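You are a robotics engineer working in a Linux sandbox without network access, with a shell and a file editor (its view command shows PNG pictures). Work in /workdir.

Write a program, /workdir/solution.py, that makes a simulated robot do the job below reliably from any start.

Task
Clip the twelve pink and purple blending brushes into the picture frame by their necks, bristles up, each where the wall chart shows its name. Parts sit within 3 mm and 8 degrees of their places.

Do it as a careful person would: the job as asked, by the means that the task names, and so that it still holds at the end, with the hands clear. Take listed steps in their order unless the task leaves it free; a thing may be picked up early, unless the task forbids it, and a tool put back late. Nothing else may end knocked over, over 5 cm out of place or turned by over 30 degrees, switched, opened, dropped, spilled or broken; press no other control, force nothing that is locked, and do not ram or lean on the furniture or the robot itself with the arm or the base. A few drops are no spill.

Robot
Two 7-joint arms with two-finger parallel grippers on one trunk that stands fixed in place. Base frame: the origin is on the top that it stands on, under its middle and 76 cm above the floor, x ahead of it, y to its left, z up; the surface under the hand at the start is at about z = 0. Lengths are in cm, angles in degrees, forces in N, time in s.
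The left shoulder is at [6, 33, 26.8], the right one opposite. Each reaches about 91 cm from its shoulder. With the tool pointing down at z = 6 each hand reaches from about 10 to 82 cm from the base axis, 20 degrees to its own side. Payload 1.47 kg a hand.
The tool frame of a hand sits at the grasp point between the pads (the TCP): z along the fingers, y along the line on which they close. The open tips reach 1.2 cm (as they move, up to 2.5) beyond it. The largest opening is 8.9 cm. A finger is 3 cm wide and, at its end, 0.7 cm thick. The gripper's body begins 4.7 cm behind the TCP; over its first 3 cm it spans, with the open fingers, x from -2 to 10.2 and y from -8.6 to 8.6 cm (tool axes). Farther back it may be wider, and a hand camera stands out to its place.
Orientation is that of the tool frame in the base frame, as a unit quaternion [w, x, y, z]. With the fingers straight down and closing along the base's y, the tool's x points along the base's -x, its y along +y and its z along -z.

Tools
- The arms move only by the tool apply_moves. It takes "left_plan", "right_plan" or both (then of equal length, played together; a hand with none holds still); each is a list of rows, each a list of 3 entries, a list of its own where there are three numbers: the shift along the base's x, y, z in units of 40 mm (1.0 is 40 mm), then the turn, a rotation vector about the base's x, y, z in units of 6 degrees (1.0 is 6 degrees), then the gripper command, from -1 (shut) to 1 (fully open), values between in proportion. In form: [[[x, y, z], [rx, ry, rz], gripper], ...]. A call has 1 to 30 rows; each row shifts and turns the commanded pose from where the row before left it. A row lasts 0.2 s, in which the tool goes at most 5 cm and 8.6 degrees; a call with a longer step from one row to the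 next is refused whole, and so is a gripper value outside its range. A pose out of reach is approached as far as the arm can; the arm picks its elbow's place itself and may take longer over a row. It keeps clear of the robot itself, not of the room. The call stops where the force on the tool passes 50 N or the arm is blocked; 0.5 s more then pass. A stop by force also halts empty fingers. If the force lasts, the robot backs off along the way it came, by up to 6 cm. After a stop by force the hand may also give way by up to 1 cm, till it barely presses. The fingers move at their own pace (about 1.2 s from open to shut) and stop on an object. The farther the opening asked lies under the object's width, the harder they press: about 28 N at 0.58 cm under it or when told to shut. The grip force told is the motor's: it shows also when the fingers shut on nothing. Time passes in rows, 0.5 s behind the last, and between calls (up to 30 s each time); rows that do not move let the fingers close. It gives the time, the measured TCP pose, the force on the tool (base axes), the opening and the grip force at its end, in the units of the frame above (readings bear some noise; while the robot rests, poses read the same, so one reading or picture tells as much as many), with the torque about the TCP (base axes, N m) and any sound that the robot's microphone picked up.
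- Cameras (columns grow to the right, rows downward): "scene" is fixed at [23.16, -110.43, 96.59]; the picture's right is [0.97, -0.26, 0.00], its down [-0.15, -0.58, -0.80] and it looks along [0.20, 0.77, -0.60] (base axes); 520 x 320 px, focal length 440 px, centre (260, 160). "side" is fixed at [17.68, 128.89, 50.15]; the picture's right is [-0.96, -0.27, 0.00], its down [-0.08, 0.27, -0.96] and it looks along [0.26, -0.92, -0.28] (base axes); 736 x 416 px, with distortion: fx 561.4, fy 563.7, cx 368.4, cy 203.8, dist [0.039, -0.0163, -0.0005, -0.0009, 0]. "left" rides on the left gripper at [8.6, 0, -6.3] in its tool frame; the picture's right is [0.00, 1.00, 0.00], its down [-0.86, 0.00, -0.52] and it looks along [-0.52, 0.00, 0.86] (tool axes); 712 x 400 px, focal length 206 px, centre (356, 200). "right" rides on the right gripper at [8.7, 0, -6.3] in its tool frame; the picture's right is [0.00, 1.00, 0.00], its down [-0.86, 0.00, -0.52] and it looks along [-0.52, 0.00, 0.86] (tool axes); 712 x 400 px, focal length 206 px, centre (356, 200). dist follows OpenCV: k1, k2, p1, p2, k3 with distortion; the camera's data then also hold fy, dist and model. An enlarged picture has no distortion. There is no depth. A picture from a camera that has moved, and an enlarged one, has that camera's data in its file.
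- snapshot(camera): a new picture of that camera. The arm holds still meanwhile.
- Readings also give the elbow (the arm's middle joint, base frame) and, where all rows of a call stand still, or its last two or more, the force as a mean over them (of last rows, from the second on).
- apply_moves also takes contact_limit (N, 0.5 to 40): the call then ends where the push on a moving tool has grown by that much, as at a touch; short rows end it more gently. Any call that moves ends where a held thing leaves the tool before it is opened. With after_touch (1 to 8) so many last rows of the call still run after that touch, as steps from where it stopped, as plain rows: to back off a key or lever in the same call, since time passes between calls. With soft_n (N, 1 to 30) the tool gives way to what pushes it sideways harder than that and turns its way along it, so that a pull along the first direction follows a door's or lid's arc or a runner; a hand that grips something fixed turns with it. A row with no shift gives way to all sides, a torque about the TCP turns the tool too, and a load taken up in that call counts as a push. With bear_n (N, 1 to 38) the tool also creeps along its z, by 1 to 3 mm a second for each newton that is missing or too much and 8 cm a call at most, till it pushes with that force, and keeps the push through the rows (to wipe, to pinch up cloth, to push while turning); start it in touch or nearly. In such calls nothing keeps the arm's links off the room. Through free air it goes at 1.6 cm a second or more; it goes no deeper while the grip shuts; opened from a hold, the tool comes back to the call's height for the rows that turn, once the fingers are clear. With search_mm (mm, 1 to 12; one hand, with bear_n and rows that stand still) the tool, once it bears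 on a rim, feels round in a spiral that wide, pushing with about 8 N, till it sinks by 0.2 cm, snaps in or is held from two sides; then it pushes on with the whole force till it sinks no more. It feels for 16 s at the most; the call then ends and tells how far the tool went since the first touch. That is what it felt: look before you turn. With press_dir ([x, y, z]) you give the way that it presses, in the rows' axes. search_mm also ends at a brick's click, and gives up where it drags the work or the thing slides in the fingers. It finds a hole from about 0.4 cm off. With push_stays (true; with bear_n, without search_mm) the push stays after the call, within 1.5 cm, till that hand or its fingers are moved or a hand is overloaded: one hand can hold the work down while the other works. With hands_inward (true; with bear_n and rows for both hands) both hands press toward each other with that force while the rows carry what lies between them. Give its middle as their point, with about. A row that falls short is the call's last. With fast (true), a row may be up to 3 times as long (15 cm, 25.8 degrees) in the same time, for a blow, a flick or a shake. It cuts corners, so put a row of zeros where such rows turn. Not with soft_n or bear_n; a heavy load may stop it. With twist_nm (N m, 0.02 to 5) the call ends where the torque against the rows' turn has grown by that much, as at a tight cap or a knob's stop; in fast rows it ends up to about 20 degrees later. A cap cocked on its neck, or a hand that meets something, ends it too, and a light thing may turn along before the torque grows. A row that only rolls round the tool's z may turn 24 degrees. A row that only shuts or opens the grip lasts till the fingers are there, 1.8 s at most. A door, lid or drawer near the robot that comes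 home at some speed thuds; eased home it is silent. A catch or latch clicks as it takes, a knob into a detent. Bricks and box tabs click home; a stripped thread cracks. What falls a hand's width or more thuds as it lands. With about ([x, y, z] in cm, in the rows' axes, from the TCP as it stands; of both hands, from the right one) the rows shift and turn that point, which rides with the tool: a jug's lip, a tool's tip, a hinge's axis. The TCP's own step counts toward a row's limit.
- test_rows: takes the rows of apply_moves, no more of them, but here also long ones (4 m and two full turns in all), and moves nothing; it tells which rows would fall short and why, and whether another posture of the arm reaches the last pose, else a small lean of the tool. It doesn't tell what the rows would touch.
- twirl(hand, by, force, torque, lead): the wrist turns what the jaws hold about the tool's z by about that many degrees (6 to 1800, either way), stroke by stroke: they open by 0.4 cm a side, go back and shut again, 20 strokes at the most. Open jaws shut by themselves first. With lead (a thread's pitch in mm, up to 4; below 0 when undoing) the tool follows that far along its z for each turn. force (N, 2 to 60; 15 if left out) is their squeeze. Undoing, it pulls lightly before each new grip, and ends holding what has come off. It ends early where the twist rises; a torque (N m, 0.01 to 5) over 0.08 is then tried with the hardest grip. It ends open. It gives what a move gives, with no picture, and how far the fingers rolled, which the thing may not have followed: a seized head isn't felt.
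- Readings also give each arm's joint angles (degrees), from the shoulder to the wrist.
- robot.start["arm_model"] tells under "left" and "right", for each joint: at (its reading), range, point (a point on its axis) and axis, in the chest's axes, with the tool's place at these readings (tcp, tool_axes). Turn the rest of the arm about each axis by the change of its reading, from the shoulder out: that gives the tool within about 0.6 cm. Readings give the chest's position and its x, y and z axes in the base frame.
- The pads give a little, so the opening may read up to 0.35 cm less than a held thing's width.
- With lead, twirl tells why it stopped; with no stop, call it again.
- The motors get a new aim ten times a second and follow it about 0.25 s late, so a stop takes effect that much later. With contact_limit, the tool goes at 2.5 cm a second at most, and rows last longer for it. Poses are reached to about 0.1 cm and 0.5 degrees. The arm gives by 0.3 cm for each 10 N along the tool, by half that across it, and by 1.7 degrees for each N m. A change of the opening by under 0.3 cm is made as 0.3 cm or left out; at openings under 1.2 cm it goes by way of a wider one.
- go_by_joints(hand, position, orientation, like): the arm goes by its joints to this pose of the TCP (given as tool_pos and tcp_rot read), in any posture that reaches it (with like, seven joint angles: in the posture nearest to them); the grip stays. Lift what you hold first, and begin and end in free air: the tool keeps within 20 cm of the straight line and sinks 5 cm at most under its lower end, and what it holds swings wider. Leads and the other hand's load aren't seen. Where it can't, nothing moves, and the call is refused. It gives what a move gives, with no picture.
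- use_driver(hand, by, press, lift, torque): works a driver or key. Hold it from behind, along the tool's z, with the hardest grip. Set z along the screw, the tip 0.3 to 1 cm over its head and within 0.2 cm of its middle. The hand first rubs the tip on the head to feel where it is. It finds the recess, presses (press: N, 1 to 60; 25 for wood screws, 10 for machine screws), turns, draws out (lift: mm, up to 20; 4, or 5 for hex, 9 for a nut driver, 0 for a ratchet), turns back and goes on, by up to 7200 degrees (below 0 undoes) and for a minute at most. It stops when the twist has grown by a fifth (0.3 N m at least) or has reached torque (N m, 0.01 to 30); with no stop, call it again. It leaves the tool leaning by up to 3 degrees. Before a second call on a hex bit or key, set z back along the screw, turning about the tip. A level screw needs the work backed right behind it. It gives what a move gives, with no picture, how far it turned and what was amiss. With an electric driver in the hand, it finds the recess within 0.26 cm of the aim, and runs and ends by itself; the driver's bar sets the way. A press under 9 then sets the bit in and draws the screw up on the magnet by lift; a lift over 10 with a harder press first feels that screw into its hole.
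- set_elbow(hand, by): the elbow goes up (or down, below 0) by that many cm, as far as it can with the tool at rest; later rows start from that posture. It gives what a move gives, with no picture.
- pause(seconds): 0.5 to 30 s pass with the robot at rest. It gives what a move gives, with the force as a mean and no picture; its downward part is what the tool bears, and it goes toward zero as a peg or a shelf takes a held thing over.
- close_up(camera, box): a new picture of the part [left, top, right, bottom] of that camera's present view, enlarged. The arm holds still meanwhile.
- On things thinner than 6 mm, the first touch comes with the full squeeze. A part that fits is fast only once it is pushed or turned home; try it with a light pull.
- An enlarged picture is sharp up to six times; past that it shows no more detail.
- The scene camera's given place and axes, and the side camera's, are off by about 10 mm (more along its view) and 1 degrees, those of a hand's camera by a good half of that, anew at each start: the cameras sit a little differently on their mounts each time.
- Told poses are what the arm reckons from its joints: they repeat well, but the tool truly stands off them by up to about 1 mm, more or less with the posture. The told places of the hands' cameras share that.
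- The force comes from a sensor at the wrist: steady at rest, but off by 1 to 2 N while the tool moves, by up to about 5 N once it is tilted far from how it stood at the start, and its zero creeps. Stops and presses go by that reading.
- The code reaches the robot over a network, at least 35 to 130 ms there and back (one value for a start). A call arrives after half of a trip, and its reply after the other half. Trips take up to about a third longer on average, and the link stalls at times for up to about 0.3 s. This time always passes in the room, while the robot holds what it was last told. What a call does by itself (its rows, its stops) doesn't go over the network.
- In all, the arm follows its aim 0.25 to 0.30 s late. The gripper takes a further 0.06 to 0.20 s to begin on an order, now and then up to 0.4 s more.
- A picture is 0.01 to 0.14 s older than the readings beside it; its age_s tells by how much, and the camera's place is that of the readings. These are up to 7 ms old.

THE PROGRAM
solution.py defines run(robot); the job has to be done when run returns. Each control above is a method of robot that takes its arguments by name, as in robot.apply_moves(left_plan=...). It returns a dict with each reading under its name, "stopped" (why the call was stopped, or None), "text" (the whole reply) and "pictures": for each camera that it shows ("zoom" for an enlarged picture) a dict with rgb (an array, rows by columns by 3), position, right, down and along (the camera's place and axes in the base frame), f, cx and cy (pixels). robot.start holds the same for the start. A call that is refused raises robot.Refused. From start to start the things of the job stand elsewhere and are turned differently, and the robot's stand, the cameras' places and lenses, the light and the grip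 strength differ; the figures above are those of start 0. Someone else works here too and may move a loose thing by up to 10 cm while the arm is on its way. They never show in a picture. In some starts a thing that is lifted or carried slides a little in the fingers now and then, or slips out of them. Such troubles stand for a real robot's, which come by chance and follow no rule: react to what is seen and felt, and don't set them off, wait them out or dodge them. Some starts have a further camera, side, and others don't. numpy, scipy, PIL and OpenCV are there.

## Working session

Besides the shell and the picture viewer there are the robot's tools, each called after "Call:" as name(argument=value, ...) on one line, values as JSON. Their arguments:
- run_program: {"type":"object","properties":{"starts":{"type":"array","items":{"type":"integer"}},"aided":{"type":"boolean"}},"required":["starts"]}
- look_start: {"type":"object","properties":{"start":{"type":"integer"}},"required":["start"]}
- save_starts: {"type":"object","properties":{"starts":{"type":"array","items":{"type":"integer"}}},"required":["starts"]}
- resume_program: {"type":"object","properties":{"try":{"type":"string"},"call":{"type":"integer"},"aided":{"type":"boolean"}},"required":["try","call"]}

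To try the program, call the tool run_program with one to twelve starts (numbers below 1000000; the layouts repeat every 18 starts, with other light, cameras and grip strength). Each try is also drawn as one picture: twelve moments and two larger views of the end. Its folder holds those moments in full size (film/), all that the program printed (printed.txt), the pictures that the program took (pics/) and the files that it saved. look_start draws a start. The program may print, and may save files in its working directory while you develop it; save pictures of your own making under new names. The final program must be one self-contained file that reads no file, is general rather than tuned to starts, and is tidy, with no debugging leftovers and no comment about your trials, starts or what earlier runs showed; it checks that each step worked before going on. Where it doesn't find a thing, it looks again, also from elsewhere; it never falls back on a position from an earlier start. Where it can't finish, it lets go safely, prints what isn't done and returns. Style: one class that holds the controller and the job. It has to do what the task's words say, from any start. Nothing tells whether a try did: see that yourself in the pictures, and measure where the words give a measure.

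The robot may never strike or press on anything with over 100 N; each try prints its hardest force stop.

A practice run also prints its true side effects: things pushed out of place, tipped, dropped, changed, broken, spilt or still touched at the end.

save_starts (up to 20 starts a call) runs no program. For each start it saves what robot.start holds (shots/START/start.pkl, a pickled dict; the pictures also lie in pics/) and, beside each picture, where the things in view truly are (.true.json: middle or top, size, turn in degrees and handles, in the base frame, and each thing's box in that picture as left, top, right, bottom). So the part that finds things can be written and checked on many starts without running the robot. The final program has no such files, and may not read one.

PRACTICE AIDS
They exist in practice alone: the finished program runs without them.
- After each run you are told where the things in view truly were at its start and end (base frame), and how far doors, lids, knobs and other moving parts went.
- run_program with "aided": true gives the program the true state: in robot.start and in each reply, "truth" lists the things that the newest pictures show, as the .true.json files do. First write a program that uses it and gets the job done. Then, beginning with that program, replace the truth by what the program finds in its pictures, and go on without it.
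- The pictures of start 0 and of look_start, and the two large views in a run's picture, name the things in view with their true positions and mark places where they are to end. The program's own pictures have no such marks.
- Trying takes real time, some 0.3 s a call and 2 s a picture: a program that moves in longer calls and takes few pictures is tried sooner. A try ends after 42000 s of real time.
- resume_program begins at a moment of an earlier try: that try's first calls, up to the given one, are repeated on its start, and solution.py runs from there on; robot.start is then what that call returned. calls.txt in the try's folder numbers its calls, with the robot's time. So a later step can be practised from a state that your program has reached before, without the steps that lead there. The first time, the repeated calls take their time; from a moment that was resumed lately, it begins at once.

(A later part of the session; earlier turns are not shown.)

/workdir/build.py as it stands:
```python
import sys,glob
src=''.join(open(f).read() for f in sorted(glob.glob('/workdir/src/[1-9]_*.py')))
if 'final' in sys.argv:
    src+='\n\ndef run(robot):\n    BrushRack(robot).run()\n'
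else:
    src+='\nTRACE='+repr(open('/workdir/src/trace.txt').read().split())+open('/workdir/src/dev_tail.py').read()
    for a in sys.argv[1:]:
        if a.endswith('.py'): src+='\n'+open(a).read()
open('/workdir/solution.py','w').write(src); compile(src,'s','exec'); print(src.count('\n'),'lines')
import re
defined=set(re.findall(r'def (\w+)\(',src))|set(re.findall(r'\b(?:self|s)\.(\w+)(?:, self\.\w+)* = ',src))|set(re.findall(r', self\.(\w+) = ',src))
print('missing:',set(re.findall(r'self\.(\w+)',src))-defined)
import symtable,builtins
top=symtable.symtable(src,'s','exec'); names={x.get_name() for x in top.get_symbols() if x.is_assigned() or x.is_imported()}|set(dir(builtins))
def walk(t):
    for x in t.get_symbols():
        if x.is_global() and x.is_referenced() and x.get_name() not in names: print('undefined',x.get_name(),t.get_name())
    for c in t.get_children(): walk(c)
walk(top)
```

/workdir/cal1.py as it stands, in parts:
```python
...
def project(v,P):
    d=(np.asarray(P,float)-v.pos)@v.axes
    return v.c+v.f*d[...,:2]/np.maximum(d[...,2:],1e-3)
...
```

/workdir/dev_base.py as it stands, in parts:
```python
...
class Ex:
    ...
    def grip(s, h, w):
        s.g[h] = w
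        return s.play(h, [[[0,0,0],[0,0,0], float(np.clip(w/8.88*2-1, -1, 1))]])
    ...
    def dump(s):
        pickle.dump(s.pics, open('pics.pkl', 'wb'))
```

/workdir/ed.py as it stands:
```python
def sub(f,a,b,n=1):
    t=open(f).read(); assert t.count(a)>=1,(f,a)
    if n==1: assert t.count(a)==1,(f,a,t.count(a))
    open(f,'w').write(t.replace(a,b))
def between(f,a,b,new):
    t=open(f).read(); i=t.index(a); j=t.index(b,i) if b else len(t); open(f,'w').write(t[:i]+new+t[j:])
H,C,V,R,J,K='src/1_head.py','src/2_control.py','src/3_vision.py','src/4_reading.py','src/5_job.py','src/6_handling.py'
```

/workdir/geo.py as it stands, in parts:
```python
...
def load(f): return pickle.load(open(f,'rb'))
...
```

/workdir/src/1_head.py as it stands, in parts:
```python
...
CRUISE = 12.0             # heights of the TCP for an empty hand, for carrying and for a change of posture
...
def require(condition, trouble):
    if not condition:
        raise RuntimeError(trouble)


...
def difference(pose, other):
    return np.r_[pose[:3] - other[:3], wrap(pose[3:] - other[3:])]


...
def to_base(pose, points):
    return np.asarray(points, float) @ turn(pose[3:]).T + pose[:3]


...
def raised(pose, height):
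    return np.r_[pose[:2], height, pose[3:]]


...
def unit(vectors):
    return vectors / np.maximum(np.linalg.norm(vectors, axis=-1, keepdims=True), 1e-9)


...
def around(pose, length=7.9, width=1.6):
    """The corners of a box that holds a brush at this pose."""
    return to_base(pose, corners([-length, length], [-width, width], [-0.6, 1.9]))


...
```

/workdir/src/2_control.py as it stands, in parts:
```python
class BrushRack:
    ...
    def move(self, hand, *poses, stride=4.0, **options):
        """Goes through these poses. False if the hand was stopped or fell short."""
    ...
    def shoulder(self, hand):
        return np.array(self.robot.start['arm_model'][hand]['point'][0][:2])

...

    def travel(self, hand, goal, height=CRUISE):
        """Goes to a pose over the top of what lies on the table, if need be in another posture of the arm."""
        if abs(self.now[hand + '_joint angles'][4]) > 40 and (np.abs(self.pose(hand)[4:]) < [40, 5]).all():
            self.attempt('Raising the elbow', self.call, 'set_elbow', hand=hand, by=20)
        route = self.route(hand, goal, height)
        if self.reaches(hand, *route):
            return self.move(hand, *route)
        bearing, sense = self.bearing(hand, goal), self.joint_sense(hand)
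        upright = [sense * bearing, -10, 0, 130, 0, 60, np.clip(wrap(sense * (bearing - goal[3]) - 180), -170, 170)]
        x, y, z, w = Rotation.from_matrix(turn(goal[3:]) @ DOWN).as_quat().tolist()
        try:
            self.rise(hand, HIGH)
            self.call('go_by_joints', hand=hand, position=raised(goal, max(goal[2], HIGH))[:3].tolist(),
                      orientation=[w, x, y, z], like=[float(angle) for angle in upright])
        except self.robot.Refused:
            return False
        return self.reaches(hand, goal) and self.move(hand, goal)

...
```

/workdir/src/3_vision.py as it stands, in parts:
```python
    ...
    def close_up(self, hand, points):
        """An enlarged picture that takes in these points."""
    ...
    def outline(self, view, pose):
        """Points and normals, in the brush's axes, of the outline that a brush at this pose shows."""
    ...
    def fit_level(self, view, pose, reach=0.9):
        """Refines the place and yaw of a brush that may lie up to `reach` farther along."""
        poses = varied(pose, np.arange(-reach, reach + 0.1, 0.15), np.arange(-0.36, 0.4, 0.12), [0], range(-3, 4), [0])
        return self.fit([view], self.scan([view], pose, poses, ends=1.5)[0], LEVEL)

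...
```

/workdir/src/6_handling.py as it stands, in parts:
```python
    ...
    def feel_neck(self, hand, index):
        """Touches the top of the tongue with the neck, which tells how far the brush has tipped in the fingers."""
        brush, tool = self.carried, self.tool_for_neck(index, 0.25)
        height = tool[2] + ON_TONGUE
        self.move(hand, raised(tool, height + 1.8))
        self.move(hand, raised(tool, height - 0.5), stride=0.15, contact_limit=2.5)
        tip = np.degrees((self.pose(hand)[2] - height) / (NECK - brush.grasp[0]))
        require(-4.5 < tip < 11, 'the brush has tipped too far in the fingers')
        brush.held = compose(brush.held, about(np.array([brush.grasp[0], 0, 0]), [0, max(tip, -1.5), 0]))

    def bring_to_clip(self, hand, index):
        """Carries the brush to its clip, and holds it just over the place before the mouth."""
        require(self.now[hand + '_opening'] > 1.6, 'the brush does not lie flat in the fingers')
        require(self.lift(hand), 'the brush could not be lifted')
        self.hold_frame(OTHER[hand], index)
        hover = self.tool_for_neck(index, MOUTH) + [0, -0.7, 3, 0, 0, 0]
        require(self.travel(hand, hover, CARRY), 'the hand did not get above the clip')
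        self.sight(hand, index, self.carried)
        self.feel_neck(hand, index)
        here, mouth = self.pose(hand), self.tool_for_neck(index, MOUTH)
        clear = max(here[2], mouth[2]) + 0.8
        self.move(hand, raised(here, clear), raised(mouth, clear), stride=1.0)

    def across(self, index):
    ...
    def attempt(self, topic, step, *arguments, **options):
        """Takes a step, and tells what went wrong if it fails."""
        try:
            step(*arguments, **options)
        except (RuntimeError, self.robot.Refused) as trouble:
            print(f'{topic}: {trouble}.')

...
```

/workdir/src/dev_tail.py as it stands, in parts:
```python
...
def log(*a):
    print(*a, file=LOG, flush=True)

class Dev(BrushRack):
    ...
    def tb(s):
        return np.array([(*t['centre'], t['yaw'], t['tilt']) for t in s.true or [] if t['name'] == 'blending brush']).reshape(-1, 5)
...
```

```bash
cd /workdir; grep -n "437s v91" -B8 -A24 runs/030_start147/log.txt | sed 's/  */ /g; s/\[ /[/g; s/ \]/]/g' | cut -c1-220; echo; grep ELBOW runs/030_start14*/log.txt | sed 's/  */ /g; s/\[ /[/g; s/ \]/]/g' | awk '$3>70' | cut -c1-140
```

```text
110- push -0.03 F [0.1, 0.9, 0.1]
111- sight [-0.09 0.01 0.05 -0.6] frame+ [0.02 -0.04] held [-3.67 0.15 -2.21 178.91 0.31 -0.01] op 1.87 F [-0.1, 0.4, 0.0] Fh [-3.6, 0.2, 20.2] q [0.47 0.64]
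112- true [52.6 -1.1 2.2 -1. 1.] seen-true [0.04 -0.05 -0.05 0.14]
113- let go right [52.64 -1.15 1.53 -0.86 -0.03 -0.] [45. 28. -8. 113. 6. 39. 32.]
114- sight [-0.08 -0.08 0. -0.44] frame+ [-0.02 0.04] held [-3.67 0.15 -2.21 178.91 0.31 -0.01] op 2.57 F [0.1, 0.7, 0.1] Fh [-3.7, 0.3, 20.0] q [0.55 0.69]
115- true [52.6 -1.1 2.1 0. 0.] seen-true [0.03 -0.1 0. -0.7]
116-409s [966] v88 FILL 5 True frame [45.08 9.03 0.9 0.24 0. 0.]
117- failed take right ((0.0, 180, 0),) [19.55 -19.41 0.58 73.7 -0. -0.] [18.55 -22.61 8.11 -106.26 0.41 0.02]
118: 437s v91 TROUBLE the brush is no longer where it was
119- ELBOW 437.8 right [82. -98. -65. 181. -65. 98. 9.] [82. -98. -65. 181. -65. 98. 10.]
120- 444s v94 examine [19.55 -19.41] 14 []
121- ELBOW 459.6 right [90. -79. -49. 157. -45. 96. 49.] [42. -50. -16. 162. -12. 72. 12.]
122- 466s v97 examine [16.98 -12.84] 3 [([16.9, -12.8, 0.5, 75.3, -0.1, -1.5], 0.57)]
123- true exam [16.9 -12.8 1.2 75. 0.] seen-true [0.03 0.01 -0.13 0.3]
124-469s [1177] v99 search(7, [19.55 -19.41]) -> B[16.95 -12.69 0.58 75.38 -0. -0.]
125- 477s v100 take right [17.06 -12.78 0.58 75.46 -0. -0.] (-3.7, 180, 0) op 1.85 q 0.79
126- true take [17. -12.8 1.2 76. 0.] seen-true [0.06 0.02 -0. -0.54]
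127- ELBOW 479.9 right [113. -92. -66. 174. -67. 94. 32.] [112. -90. -66. 174. -66. 92. 32.]
128- sight [-0.23 -2.26 3.06 1.19] frame+ [0.26 -0.18] held [-3.65 0.04 -2.04 -179.19 0. 0.] op 1.85 F [0.3, 0.3, -0.2] Fh [-4.1, -1.3, 18.9] q [0.62 0.49]
129- true [37.2 12.3 5.1 0. 0.] seen-true [0.02 -0.13 0.06 0.13]
130- MISS feel_neck right [33.8 14.7 6. 178.6 0. 0.] [33.7 12.5 6.4 179. 0.1 -0.1] [175. -80. -90. 107. -81. 87. 104.] clock: 484.3 left_tool_pos: [40.34, 23.73, 4.18] left_tcp_rot: [0.077, 0.701, 0.705, -0.074] left_for
131- MISS feel_neck right [33.8 14.7 3.7 178.6 0. 0.] [35.1 12.9 5.2 176.3 0.3 -1.] [175. -85. -89. 106. -85. 88. 105.] clock: 489.7 left_tool_pos: [40.34, 23.73, 4.18] left_tcp_rot: [0.077, 0.701, 0.705, -0.074] left_fo
132- tip 8.15 F [0.1, 0.6, -0.1] tool [35.06 12.9 5.17 176.33 0.31 -1.04] q [175. -85. -89. 106. -85. 88. 105.]
133- MISS bring_to_clip right [33.6 12.8 6. 178.6 7.1 -0.1] [34.8 12.8 6. 176.4 1.7 -0.9] [175. -84. -89. 107. -85. 89. 106.] clock: 490.7 left_tool_pos: [40.34, 23.73, 4.18] left_tcp_rot: [0.077, 0.701, 0.705, -0.074] l
134- MISS pass_lip right [33.6 12.8 4. 178.6 7.1 -0.1] [34.4 12.5 4.7 176.9 5.3 -0.7] [175. -86. -89. 110. -91. 91. 108.] clock: 492.9 left_tool_pos: [40.34, 23.73, 4.18] left_tcp_rot: [0.077, 0.701, 0.705, -0.074] left_
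135- MISS pass_lip right [33.6 12.8 3.4 178.6 7.1 -0.1] [34.4 12.3 3.7 176.9 6.7 -0.8] [175. -88. -89. 111. -94. 92. 109.] clock: 496.8 left_tool_pos: [40.34, 23.73, 4.18] left_tcp_rot: [0.077, 0.701, 0.705, -0.074] left
136- sight [0.8 -2.48 0.01 -0.3] frame+ [0. 0.06] held [-3.61 0.03 -2.56 -178.31 8.16 0.1] op 1.85 F [0.0, 0.5, 0.1] Fh [-3.9, -1.1, 18.7] q [0.69 0.33]
137- true [38.1 12.2 2.7 -2. 7.] seen-true [0.16 -0.13 -0.51 0.63]
138- push 0.07 F [0.0, 0.5, 0.1]
139- MISS push_in right [33.6 14.7 3.7 177.7 7.2 -0.1] [34.5 12.3 3.7 176.9 6.7 -0.8] [175. -89. -88. 111. -95. 93. 109.] clock: 498.3 left_tool_pos: [40.34, 23.73, 4.18] left_tcp_rot: [0.077, 0.701, 0.705, -0.074] left_
140- sight [0.87 -2.5 0.03 -0.27] frame+ [0.04 0.02] held [-3.61 0.02 -2.56 -178.28 8.16 0.11] op 1.85 F [0.1, 0.5, -0.1] Fh [-4.2, -1.3, 18.8] q [0.69 0.4]
141- true [38.2 12.1 2.7 -2. 7.] seen-true [0.17 -0.04 -0.49 0.67]
142- MISS pass_lip right [33.6 12.9 4. 177.7 7.2 -0.1] [34.4 12.3 3.8 176.4 6.9 -0.8] [175. -89. -88. 111. -95. 93. 109.] clock: 499.8 left_tool_pos: [40.34, 23.73, 4.18] left_tcp_rot: [0.077, 0.701, 0.705, -0.074] left_

runs/030_start144/log.txt: ELBOW 623.6 right [31. -29. -16. 179. -54. 16. 66.] [31. -29. -16. 178. -54. 16. 66.]
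runs/030_start144/log.txt: ELBOW 691.2 right [45. -67. -41. 170. -41. 70. 33.] [20. -55. -16. 172. -16. 58. 12.]
runs/030_start145/log.txt: ELBOW 73.2 left [76. -23. -58. 159. -46. 25. 32.] [46. -15. -23. 162. -17. 18. 12.]
runs/030_start145/log.txt: ELBOW 157.3 left [10. -56. -36. 173. -42. 48. 29.] [-6. -50. -18. 175. -22. 40. 15.]
runs/030_start145/log.txt: ELBOW 247.5 left [13. -72. -64. 171. -62. 76. -102.] [-23. -43. -24. 175. -23. 47. -132.]
runs/030_start145/log.txt: ELBOW 301.1 left [-49. -34. 75. 152. 47. 48. 154.] [-35. -20. 61. 154. 28. 39. 168.]
runs/030_start145/log.txt: ELBOW 753.8 right [67. -73. -65. 170. -63. 78. 50.] [29. -42. -23. 175. -22. 46. 19.]
runs/030_start146/log.txt: ELBOW 245.4 left [37. -67. -50. 178. -50. 69. -7.] [2. -53. -3. 181. -3. 52. -39.]
runs/030_start146/log.txt: ELBOW 548.5 right [72. -32. -41. 172. -66. 40. 108.] [48. -27. -16. 174. -52. 29. 99.]
runs/030_start146/log.txt: ELBOW 554.5 right [52. -69. -37. 177. -44. 59. 30.] [24. -60. -1. 180. -1. 47. 1.]
runs/030_start147/log.txt: ELBOW 224.4 left [-2. -65. -51. 177. -50. 67. -113.] [-31. -51. -14. 180. -14. 50. -140.]
runs/030_start147/log.txt: ELBOW 437.8 right [82. -98. -65. 181. -65. 98. 9.] [82. -98. -65. 181. -65. 98. 10.]
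runs/030_start147/log.txt: ELBOW 459.6 right [90. -79. -49. 157. -45. 96. 49.] [42. -50. -16. 162. -12. 72. 12.]
runs/030_start147/log.txt: ELBOW 479.9 right [113. -92. -66. 174. -67. 94. 32.] [112. -90. -66. 174. -66. 92. 32.]
runs/030_start147/log.txt: ELBOW 516.2 right [176. -81. -86. 110. -86. 93. 109.] [176. -67. -95. 110. -76. 80. 108.]
runs/030_start147/log.txt: ELBOW 526.4 right [104. -75. -71. 168. -77. 80. 96.] [51. -32. -13. 174. -23. 32. 60.]
runs/030_start147/log.txt: ELBOW 554.2 right [42. -41. -36. 174. -42. 33. 27.] [26. -37. -15. 175. -18. 27. 12.]
```

```bash
cd /workdir; grep -n "341s v76" -B8 -A14 runs/030_start144/log.txt | sed 's/  */ /g; s/\[ /[/g; s/ \]/]/g' | cut -c1-200; grep -n "378s v73" -B14 -A4 runs/030_start145/log.txt | sed 's/  */ /g; s/\[ /[/g; s/ \]/]/g' | cut -c1-200; awk '$2>333 && $2<343' runs/030_start144/calls.txt; python - <<'E'
import pickle,glob
s=pickle.load(open(sorted(glob.glob('/workdir/shots/*/start.pkl'))[0],'rb'))
print(s['arm_model']['right']['range'], s['arm_model']['right']['axis'], s['arm_model']['right']['point'], s['arm_model']['right']['at'])
E
```

```text
74- push 0.07 F [0.1, 0.5, -0.1]
75- sight [-0.07 -0.05 0.03 -0.05] frame+ [0.04 0.02] held [-3.68 0. -2.09 -179.7 0.29 -0.02] op 1.84 F [0.0, 0.3, -0.6] Fh [-3.4, 0.6, 19.5] q [0.41 0.41]
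76- true [52.7 1. 2.1 -2. 0.] seen-true [0.06 -0.03 0.02 0.01]
77- let go right [52.76 0.98 1.5 -1.99 -0.05 0.1] [32. 30. 7. 110. -6. 40. 44.]
78- sight [-0.02 -0.11 0. 0.18] frame+ [-0.06 0.02] held [-3.68 0. -2.09 -179.7 0.29 -0.02] op 2.52 F [0.1, 0.4, -0.4] Fh [-3.3, 0.6, 19.4] q [0.53 0.68]
79- true [52.7 0.9 2.1 -2. 0.] seen-true [0.06 0.03 0. 0.24]
80-335s [728] v74 FILL 3 True frame [45.06 4.04 0.9 0.06 0. 0.]
81- failed take right ((-3.7, 180, 0),) [33.93 -20.94 0.58 355.42 -0. 0.] [26.83 -20.38 8.24 175.41 -0.11 0.]
82: 341s v76 TROUBLE the brush is no longer where it was
83- 347s v79 examine [33.93 -20.94] 14 []
84- 371s v82 examine [33.81 -20.98] 3 [([33.8, -21.0, 0.4, -5.1, 0.3, 0.7], 0.63)]
85- true exam [33.7 -21. 1.2 -5. 0.] seen-true [0.11 -0.03 -0.17 -0.06]
86-376s [855] v83 search(4, [33.93 -20.94]) -> B[33.83 -20.96 0.58 354.88 0. -0.]
87- failed take right ((0.0, 180, 0),) [33.83 -20.96 0.58 354.88 0. -0.] [30.44 -20.64 8.11 174.84 -0.24 -0.22]
88- 380s v84 TROUBLE the brush is no longer where it was
89- 385s v87 examine [33.83 -20.96] 14 [([32.4, -32.9, 0.6, 4.8, -0.1, 15.6], 0.57)]
90-385s [899] v87 search(4, [33.83 -20.96]) -> None
91- 406s v91 examine [38. -22.] 14 []
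92- 439s v94 examine [36.37 -9.24] 3 []
93-439s [1046] v94 search(4, [38. -22.]) -> None
94- 469s v99 take right [43.23 -17.86 0.58 -2.06 0. -0.] (1.0, 180, 0) op 1.04 q 0.52
95- true take [43.1 -17.9 1.2 -2. 0.] seen-true [0.13 0.04 0. -0.06]
96- let go right [44.07 -19.98 0.57 0.23 0.01 -0.] [22. 12. -4. 141. 1. 27. 17.]
58- 254s v61 TROUBLE the brush slipped out of the fingers
59- 263s v64 examine [37.24 23.65] 14 [([37.2, 19.8, 2.1, -14.3, -0.6, -104.0], 0.63)]
60- 279s v67 examine [37.16 19.8] 3 [([37.1, 19.8, 2.1, -14.2, -0.7, -99.1], 0.62)]
61- true exam [37.3 20.3 1.9 -14. 98.] seen-true [-0.01 0.09 0.07 -0.15]
62-279s [535] v67 search(6, [37.24 23.65]) -> B[37.14 19.8 2.07 -14.15 -0.69 -99.07]
63- hold left (0.0, 0, 0) held [-0.04 0. -1.81 0. -0. -90.] op 0.8
64- 294s v68 take left [37.27 19.88 2.07 -14.25 -0.69 -89.91] (0.0, 0, 0) op 0.8 q 0
65- true take [37.4 20.5 1.9 -16. 96.] seen-true [0.03 -0.02 0.17 1.75]
66- ELBOW 301.1 left [-49. -34. 75. 152. 47. 48. 154.] [-35. -20. 61. 154. 28. 39. 168.]
67- hold right (-4.5, 0, 0) held [4.47 0. -1.73 0. -0.05 0.] op 1.79
68-321s [588] v68 pass_over(left) -> None
69- let go right [50.05 -11.06 0.82 -20.04 -0.28 0.04] [39. 19. -8. 130. 5. 30. -133.]
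70- 354s v71 take left [49.94 -10.86 0.58 -19.58 0. -0.] (-3.7, 180, 0) op 1.82 q 0.72
71- true take [50. -10.9 1.2 -20. 0.] seen-true [-0.06 0.04 0. 0.42]
72: 378s v73 TROUBLE the brush does not sit as it should
73- let go left [38.03 43.92 0.76 -0. -0.13 -0.07] [-21. -5. -0. 163. -0. 22. -21.]
74- 397s v76 examine [38.03 43.92] 14 []
75- 408s v79 examine [38.19 44.] 3 [([38.2, 44.0, 0.6, 0.4, 0.5, 0.9], 0.69)]
76- true exam [38.1 43.9 1.2 1. 0.] seen-true [0.07 0.09 0.02 -0.57]
294 333.8 s apply_moves
295 335.4 s apply_moves
296 335.4 s close_up
297 335.6 s test_rows
298 338.1 s apply_moves
299 338.2 s snapshot
300 339.3 s test_rows
301 339.4 s test_rows
302 341.4 s apply_moves
303 341.4 s close_up
304 341.5 s test_rows
[[-175.0, 175.0], [-116.0, 118.0], [-175.0, 175.0], [-3.0, 181.0], [-175.0, 175.0], [-95.0, 178.0], [-175.0, 175.0]] [[0.0, 0.0, 1.0], [-0.9171, 0.3986, 0.0], [-0.0858, -0.1974, 0.9766], [-0.4989, 0.857, 0.1294], [0.784, 0.5098, -0.3542], [-0.5447, 0.8386, 0.0014], [-0.002, 0.0004, -1.0]] [[6.0, -33.0, 0.0], [6.0, -33.0, 0.0], [3.49, -38.78, 28.62], [8.01, -36.28, 29.52], [37.73, -18.24, 24.57], [37.73, -18.24, 24.57], [44.08, -14.09, 14.86]] [66.51, -12.43, -36.96, 120.92, -7.86, 69.34, -146.98]
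```

```bash
cd /workdir; cat > tmp/e1.py <<'E'
import sys; sys.path.insert(0,'/workdir')
from ed import *
sub(C, '''    def travel(self, hand, goal, height=CRUISE):
        """Goes to a pose over the top of what lies on the table, if need be in another posture of the arm."""
        if abs(self.now[hand + '_joint angles'][4]) > 40 and (np.abs(self.pose(hand)[4:]) < [40, 5]).all():
            self.attempt('Raising the elbow', self.call, 'set_elbow', hand=hand, by=20)
''', '''    def raise_elbow(self, hand, height):
        """Brings up an elbow that has swung to the side. Close to its shoulder the hand has to move out for that."""
        for distance in (0, 32):
            pose = self.pose(hand)
            if abs(self.now[hand + '_joint angles'][4]) > 40 and (np.abs(pose[4:]) < [40, 5]).all():
                above, out = raised(pose, max(pose[2], height)), pose[:2] - self.shoulder(hand)
                if np.linalg.norm(out) < distance:
                    self.move(hand, above, np.r_[self.shoulder(hand) + distance * unit(out), above[2:]])
                self.attempt('Raising the elbow', self.call, 'set_elbow', hand=hand, by=20)

    def travel(self, hand, goal, height=CRUISE):
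        """Goes to a pose over the top of what lies on the table, if need be in another posture of the arm."""
        self.raise_elbow(hand, height)
''')
sub(K, "        self.move(hand, raised(tool, height + 1.8))\n", "        require(self.move(hand, raised(tool, height + 1.8)), 'the hand did not get above the tongue')\n")
sub(K, "        self.move(hand, raised(here, clear), raised(mouth, clear), stride=1.0)\n", "        require(self.move(hand, raised(here, clear), raised(mouth, clear), stride=1.0),\n                'the hand did not get to the mouth of the clip')\n")
E
python tmp/e1.py; grep "^mount" runs/030_start144/log.txt runs/030_start145/log.txt; awk '$2>368 && $2<380' runs/030_start145/calls.txt
cat > tmp/probe.py <<'E'

def run(robot):
    s = Dev(robot)
    s.mount = {'left': np.array(ML), 'right': np.array(MR)}
    pose = np.array([33.93, -20.94, 0.58, 355.42, 0, 0])
    v = s.close_up('right', around(pose, width=4))
    p, q = s.fit_level(v, pose)
    print(p, q, s.pose('right'), s.now['right_opening'], s.tb())
    pts, _ = s.outline(v, pose)
    im = v.rgb.copy()
    for x, y in s.project(v, to_base(pose, pts)): cv2.circle(im, (int(x), int(y)), 1, (0, 255, 0), -1)
    cv2.imwrite('p1.png', np.vstack([v.rgb, im])[..., ::-1]) if v.rgb.shape[1] > 500 else cv2.imwrite('p1.png', np.hstack([v.rgb, im])[..., ::-1])
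    s.dump()
    raise SystemExit('probe only')
E
python - <<'E'
import re
l=[x for x in open('/workdir/runs/030_start144/log.txt') if x.startswith('mount')][0]
a=re.findall(r'array\((\[.*?\])\)',l)
t=open('/workdir/tmp/probe.py').read()
open('/workdir/tmp/probe1.py','w').write(f'ML={a[0]}\nMR={a[1]}\n'+t)
E
python build.py tmp/probe1.py
```

```text
runs/030_start144/log.txt:mount {'left': array([-0.28,  0.41,  0.58,  0.44, -0.5 , -0.03]), 'right': array([-0.16, -0.11, -0.12, -0.51,  0.5 ,  0.24])} frame [45.09  3.8   0.9  -0.04  0.    0.  ]
runs/030_start145/log.txt:mount {'left': array([-0.25, -0.25,  0.08,  0.2 ,  0.39, -0.27]), 'right': array([ 0.02, -0.49, -0.25,  0.21,  0.35,  0.21])} frame [45.2  14.18  0.9  -0.32  0.    0.  ]
287 370.7 s apply_moves
288 373.2 s apply_moves
289 374.6 s apply_moves
290 374.7 s test_rows
291 377.9 s apply_moves
292 377.9 s close_up
293 379.6 s apply_moves
1719 lines
missing: set()
undefined __class__ g
```

Call:
resume_program(try="030_start144", call=302, aided=true)

```text
start 144: the program crashed; ended at 341 s after 1 calls; force stops 0; side effects: frame is still touched; picture: runs/031_start144/film.png
truly, at the start (base frame, cm): blending brush middle [37.4, 35.5, 1.2], turned -1.0 degrees; blending brush middle [37.8, 31.9, 1.2], turned 8.0 degrees; blending brush middle [36.6, 27.6, 1.2], turned -11.0 degrees; blending brush middle [32.5, -17.9, 1.2], turned 9.0 degrees; blending brush middle [33.7, -21.0, 1.2], turned -5.0 degrees; blending brush middle [32.8, -24.4, 1.2], turned -1.0 degrees; blending brush middle [20.8, 33.1, 1.2], turned -66.0 degrees; blending brush middle [19.6, -24.1, 1.2], turned -77.0 degrees; blending brush middle [32.6, -27.3, 1.2], turned 1.0 degrees; blending brush middle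 [32.9, -30.3, 1.2], turned 5.0 degrees; blending brush middle [37.8, -38.5, 1.2], turned 14.0 degrees; blending brush middle [32.2, -32.9, 1.2], turned 4.0 degrees; backing paper middle [50.7, 33.4, 0.1], its own corners [[49.6, 34.3, 0.3], [49.5, 32.7, 0.3], [51.9, 32.5, 0.1], [52.0, 34.0, 0.1]], 100% lying open; first upper clip tongue middle [55.8, 14.4, 1.6], turned to -0.0 degrees (shut 0.0, open 28.0); first lower clip tongue middle [40.4, 13.4, 1.6], turned to -0.0 degrees (shut 0.0, open 28.0); backing paper middle [54.3, 31.8, 0.1], its own corners [[53.9, 33.1, 0.1], [52.9, 31.9, 0.1], [54.8, 30.4, 0.1], [55.8, 31.6, 0.1]], 100% lying open
truly, at the end (base frame, cm): blending brush middle [52.6, 14.4, 2.1], turned 2.0 degrees; blending brush middle [52.7, 9.9, 2.1], turned 1.0 degrees; blending brush middle [52.8, 5.6, 2.1], turned 1.0 degrees; blending brush middle [52.7, 0.9, 2.1], turned -2.0 degrees; blending brush middle [33.7, -21.0, 1.2], turned -5.0 degrees; blending brush middle [32.8, -24.4, 1.2], turned -1.0 degrees; blending brush middle [37.3, 13.5, 2.1], turned 0.0 degrees; blending brush middle [19.6, -24.1, 1.2], turned -77.0 degrees; blending brush middle [32.6, -27.3, 1.2], turned 1.0 degrees; blending brush middle [32.9, -30.3, 1.2], turned 5.0 degrees; blending brush middle [37.8, -38.5, 1.2], turned 14.0 degrees; blending brush middle [32.2, -32.9, 1.2], turned 4.0 degrees; first upper clip tongue middle [55.8, 14.4, 1.6], turned to -0.0 degrees (shut 0.0, open 28.0); second upper clip tongue middle [55.8, 10.0, 1.6], turned to -0.0 degrees (shut 0.0, open 28.0); third upper clip tongue middle [55.9, 5.5, 1.6], turned to -0.0 degrees (shut 0.0, open 28.0); backing paper middle [54.3, 31.8, 0.1], its own corners [[53.9, 33.1, 0.1],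 [52.9, 31.9, 0.1], [54.8, 30.4, 0.1], [55.8, 31.6, 0.1]], 100% lying open
truly, parts that move: first upper clip tongue turns from 0 (shut) to 28 (open) degrees: -0 at the start, -0 to -0 on the way, -0 at the end; first lower clip tongue turns from 0 (shut) to 28 (open) degrees: -0 at the start, -0 to 0.5 on the way, -0 at the end; fourth lower clip tongue turns from 0 (shut) to 28 (open) degrees: -0 at the start, -0 to -0 on the way, -0 at the end; loose clip tongue turns from 0 (shut) to 28 (open) degrees: -0 at the start, -0 to -0 on the way, -0 at the end; fifth lower clip tongue turns from 0 (shut) to 28 (open) degrees: -0 at the start, -0 to -0 on the way, -0 at the end; third upper clip tongue turns from 0 (shut) to 28 (open) degrees: -0 at the start, -0 to -0 on the way, -0 at the end; second upper clip tongue turns from 0 (shut) to 28 (open) degrees: -0 at the start, -0 to -0 on the way, -0 at the end; fourth upper clip tongue turns from 0 (shut) to 28 (open) degrees: -0 at the start, -0 to -0 on the way, -0 at the end
[ 33.85 -21.02   0.58 355.1    0.    -0.  ] 0.5652857205203087 [ 26.82 -20.39   8.21 175.41  -0.11   0.  ] 2.84 [[ 52.6  14.4   2.1   2.    0. ]
 [ 52.7   9.9   2.1   1.    0. ]
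 [ 52.8   5.6   2.1   1.    0. ]
 [ 52.7   0.9   2.1  -2.    0. ]
 [ 33.7 -21.    1.2  -5.    0. ]
 [ 32.8 -24.4   1.2  -1.    0. ]
 [ 37.3  13.5   2.1   0.    0. ]
 [ 19.6 -24.1   1.2 -77.    0. ]
 [ 32.6 -27.3   1.2   1.    0. ]
 [ 32.9 -30.3   1.2   5.    0. ]
 [ 37.8 -38.5   1.2  14.    0. ]
 [ 32.2 -32.9   1.2   4.    0. ]]
probe only
```

```bash
cd /workdir; head -2 tmp/probe1.py > tmp/probe2.py; cat >> tmp/probe2.py <<'E'

def run(robot):
    s = Dev(robot)
    s.mount = {'left': np.array(ML), 'right': np.array(MR)}
    pose = np.array([33.85, -21.0, 0.58, 355.1, 0, 0])
    here = s.pose('right'); s.grip['right'] = 2.84; s.grip['left'] = 0
    ages = []
    call = s.call
    def spy(name, **kw):
        r = call(name, **kw)
        if name == 'close_up': ages.append(r['pictures']['zoom'].get('age_s'))
        return r
    s.call = spy
    for k in range(8):
        s.move('right', here + [3, 4 * (k % 2), 12, 0, 0, 0])
        s.travel('right', here)
        for j in range(2):
            v = s.close_up('right', around(pose, width=4)); t = s.pose('right')
            p, q = s.fit_level(v, pose)
            print(k, j, ages[-1], difference(p, pose)[[0, 1, 3]], round(q, 2), difference(t, here))
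    raise SystemExit('probe only')
E
python build.py tmp/probe2.py
```

```text
1726 lines
missing: set()
undefined __class__ g
```

Call:
resume_program(try="030_start144", call=302, aided=true)

```text
start 144: the program crashed; ended at 369 s after 40 calls; force stops 0; side effects: frame is still touched; picture: runs/032_start144/film.png
truly, at the start (base frame, cm): blending brush middle [37.4, 35.5, 1.2], turned -1.0 degrees; blending brush middle [37.8, 31.9, 1.2], turned 8.0 degrees; blending brush middle [36.6, 27.6, 1.2], turned -11.0 degrees; blending brush middle [32.5, -17.9, 1.2], turned 9.0 degrees; blending brush middle [33.7, -21.0, 1.2], turned -5.0 degrees; blending brush middle [32.8, -24.4, 1.2], turned -1.0 degrees; blending brush middle [20.8, 33.1, 1.2], turned -66.0 degrees; blending brush middle [19.6, -24.1, 1.2], turned -77.0 degrees; blending brush middle [32.6, -27.3, 1.2], turned 1.0 degrees; blending brush middle [32.9, -30.3, 1.2], turned 5.0 degrees; blending brush middle [37.8, -38.5, 1.2], turned 14.0 degrees; blending brush middle [32.2, -32.9, 1.2], turned 4.0 degrees; backing paper middle [50.7, 33.4, 0.1], its own corners [[49.6, 34.3, 0.3], [49.5, 32.7, 0.3], [51.9, 32.5, 0.1], [52.0, 34.0, 0.1]], 100% lying open; first upper clip tongue middle [55.8, 14.4, 1.6], turned to -0.0 degrees (shut 0.0, open 28.0); first lower clip tongue middle [40.4, 13.4, 1.6], turned to -0.0 degrees (shut 0.0, open 28.0); backing paper middle [54.3, 31.8, 0.1], its own corners [[53.9, 33.1, 0.1], [52.9, 31.9, 0.1], [54.8, 30.4, 0.1], [55.8, 31.6, 0.1]], 100% lying open
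truly, at the end (base frame, cm): blending brush middle [52.6, 14.4, 2.1], turned 2.0 degrees; blending brush middle [52.7, 9.9, 2.1], turned 1.0 degrees; blending brush middle [52.8, 5.6, 2.1], turned 1.0 degrees; blending brush middle [52.7, 0.9, 2.1], turned -2.0 degrees; blending brush middle [43.1, -17.8, 1.2], turned -2.0 degrees; blending brush middle [32.8, -24.4, 1.2], turned -1.0 degrees; blending brush middle [37.3, 13.5, 2.1], turned 0.0 degrees; blending brush middle [19.6, -24.1, 1.2], turned -77.0 degrees; blending brush middle [32.6, -27.3, 1.2], turned 1.0 degrees; blending brush middle [32.9, -30.3, 1.2], turned 5.0 degrees; blending brush middle [37.8, -38.5, 1.2], turned 14.0 degrees; blending brush middle [32.2, -32.9, 1.2], turned 4.0 degrees; backing paper middle [54.3, 31.8, 0.1], its own corners [[53.9, 33.1, 0.1], [52.9, 31.9, 0.1], [54.8, 30.4, 0.1], [55.8, 31.6, 0.1]], 100% lying open; backing paper middle [50.7, 33.4, 0.1], its own corners [[49.6, 34.3, 0.3], [49.5, 32.7, 0.3], [51.9, 32.5, 0.1], [52.0, 34.0, 0.1]], 100% lying open; backing paper middle [53.2, 34.0, 0.1], its own corners [[52.0, 33.4, 0.1], [53.3, 32.6, 0.1], [54.4, 34.7, 0.4], [53.1, 35.4, 0.4]], 100% lying open; first lower clip tongue middle [40.4, 13.4, 1.6], turned to -0.0 degrees (shut 0.0, open 28.0)
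truly, parts that move: first upper clip tongue turns from 0 (shut) to 28 (open) degrees: -0 at the start, -0 to -0 on the way, -0 at the end; first lower clip tongue turns from 0 (shut) to 28 (open) degrees: -0 at the start, -0 to -0 on the way, -0 at the end
0 0 0.034 [-0.04 -0.01 -0.23] 0.67 [-0.05 -0.02  0.    0.    0.23  0.11]
0 1 0.015 [-0.04 -0.01 -0.23] 0.66 [-0.05 -0.02  0.    0.    0.23  0.11]
1 0 0.017 [0.6  0.44 0.94] 0.06 [ 0.06  0.01  0.    0.11 -0.   -0.  ]
1 1 0.038 [0.96 0.33 0.36] 0.05 [ 0.06  0.01  0.    0.11 -0.   -0.  ]
2 0 0.03 [ 1.09  0.08 -2.89] 0.03 [-0.09  0.03 -0.01  0.23 -0.22  0.12]
2 1 0.037 [ 1.05  0.04 -2.71] 0.03 [-0.09  0.03 -0.01  0.23 -0.22  0.12]
3 0 0.02 [-0.8   0.44  2.07] 0.03 [-0.03 -0.03  0.03 -0.   -0.11  0.  ]
3 1 0.037 [ 0.77 -0.45  3.15] 0.03 [-0.03 -0.03  0.03 -0.   -0.11  0.  ]
4 0 0.013 [0.19 0.36 0.57] 0.03 [-0.04  0.   -0.08 -0.   -0.11  0.12]
4 1 0.02 [ 1.01  0.18 -3.08] 0.03 [-0.04  0.   -0.08 -0.   -0.11  0.12]
5 0 0.043 [ 1.03 -0.06 -2.39] 0.03 [ 0.07 -0.05 -0.03 -0.   -0.11  0.12]
5 1 0.04 [ 1.01 -0.1  -2.16] 0.02 [ 0.07 -0.05 -0.03 -0.   -0.11  0.12]
6 0 0.034 [ 0.91 -0.44  2.63] 0.02 [ 0.02  0.08  0.01 -0.   -0.11  0.12]
6 1 0.021 [0.66 0.24 2.  ] 0.03 [ 0.02  0.08  0.01 -0.   -0.11  0.12]
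7 0 0.041 [ 0.58 -0.42  3.12] 0.04 [-0.04 -0.01 -0.09 -0.   -0.11  0.12]
7 1 0.018 [0.45 0.17 2.15] 0.03 [-0.04 -0.01 -0.09 -0.   -0.11  0.12]
probe only
```

```bash
cd /workdir; python build.py; rm -rf src_v5; cp -r src src_v5
```

```text
1702 lines
missing: set()
undefined __class__ g
```

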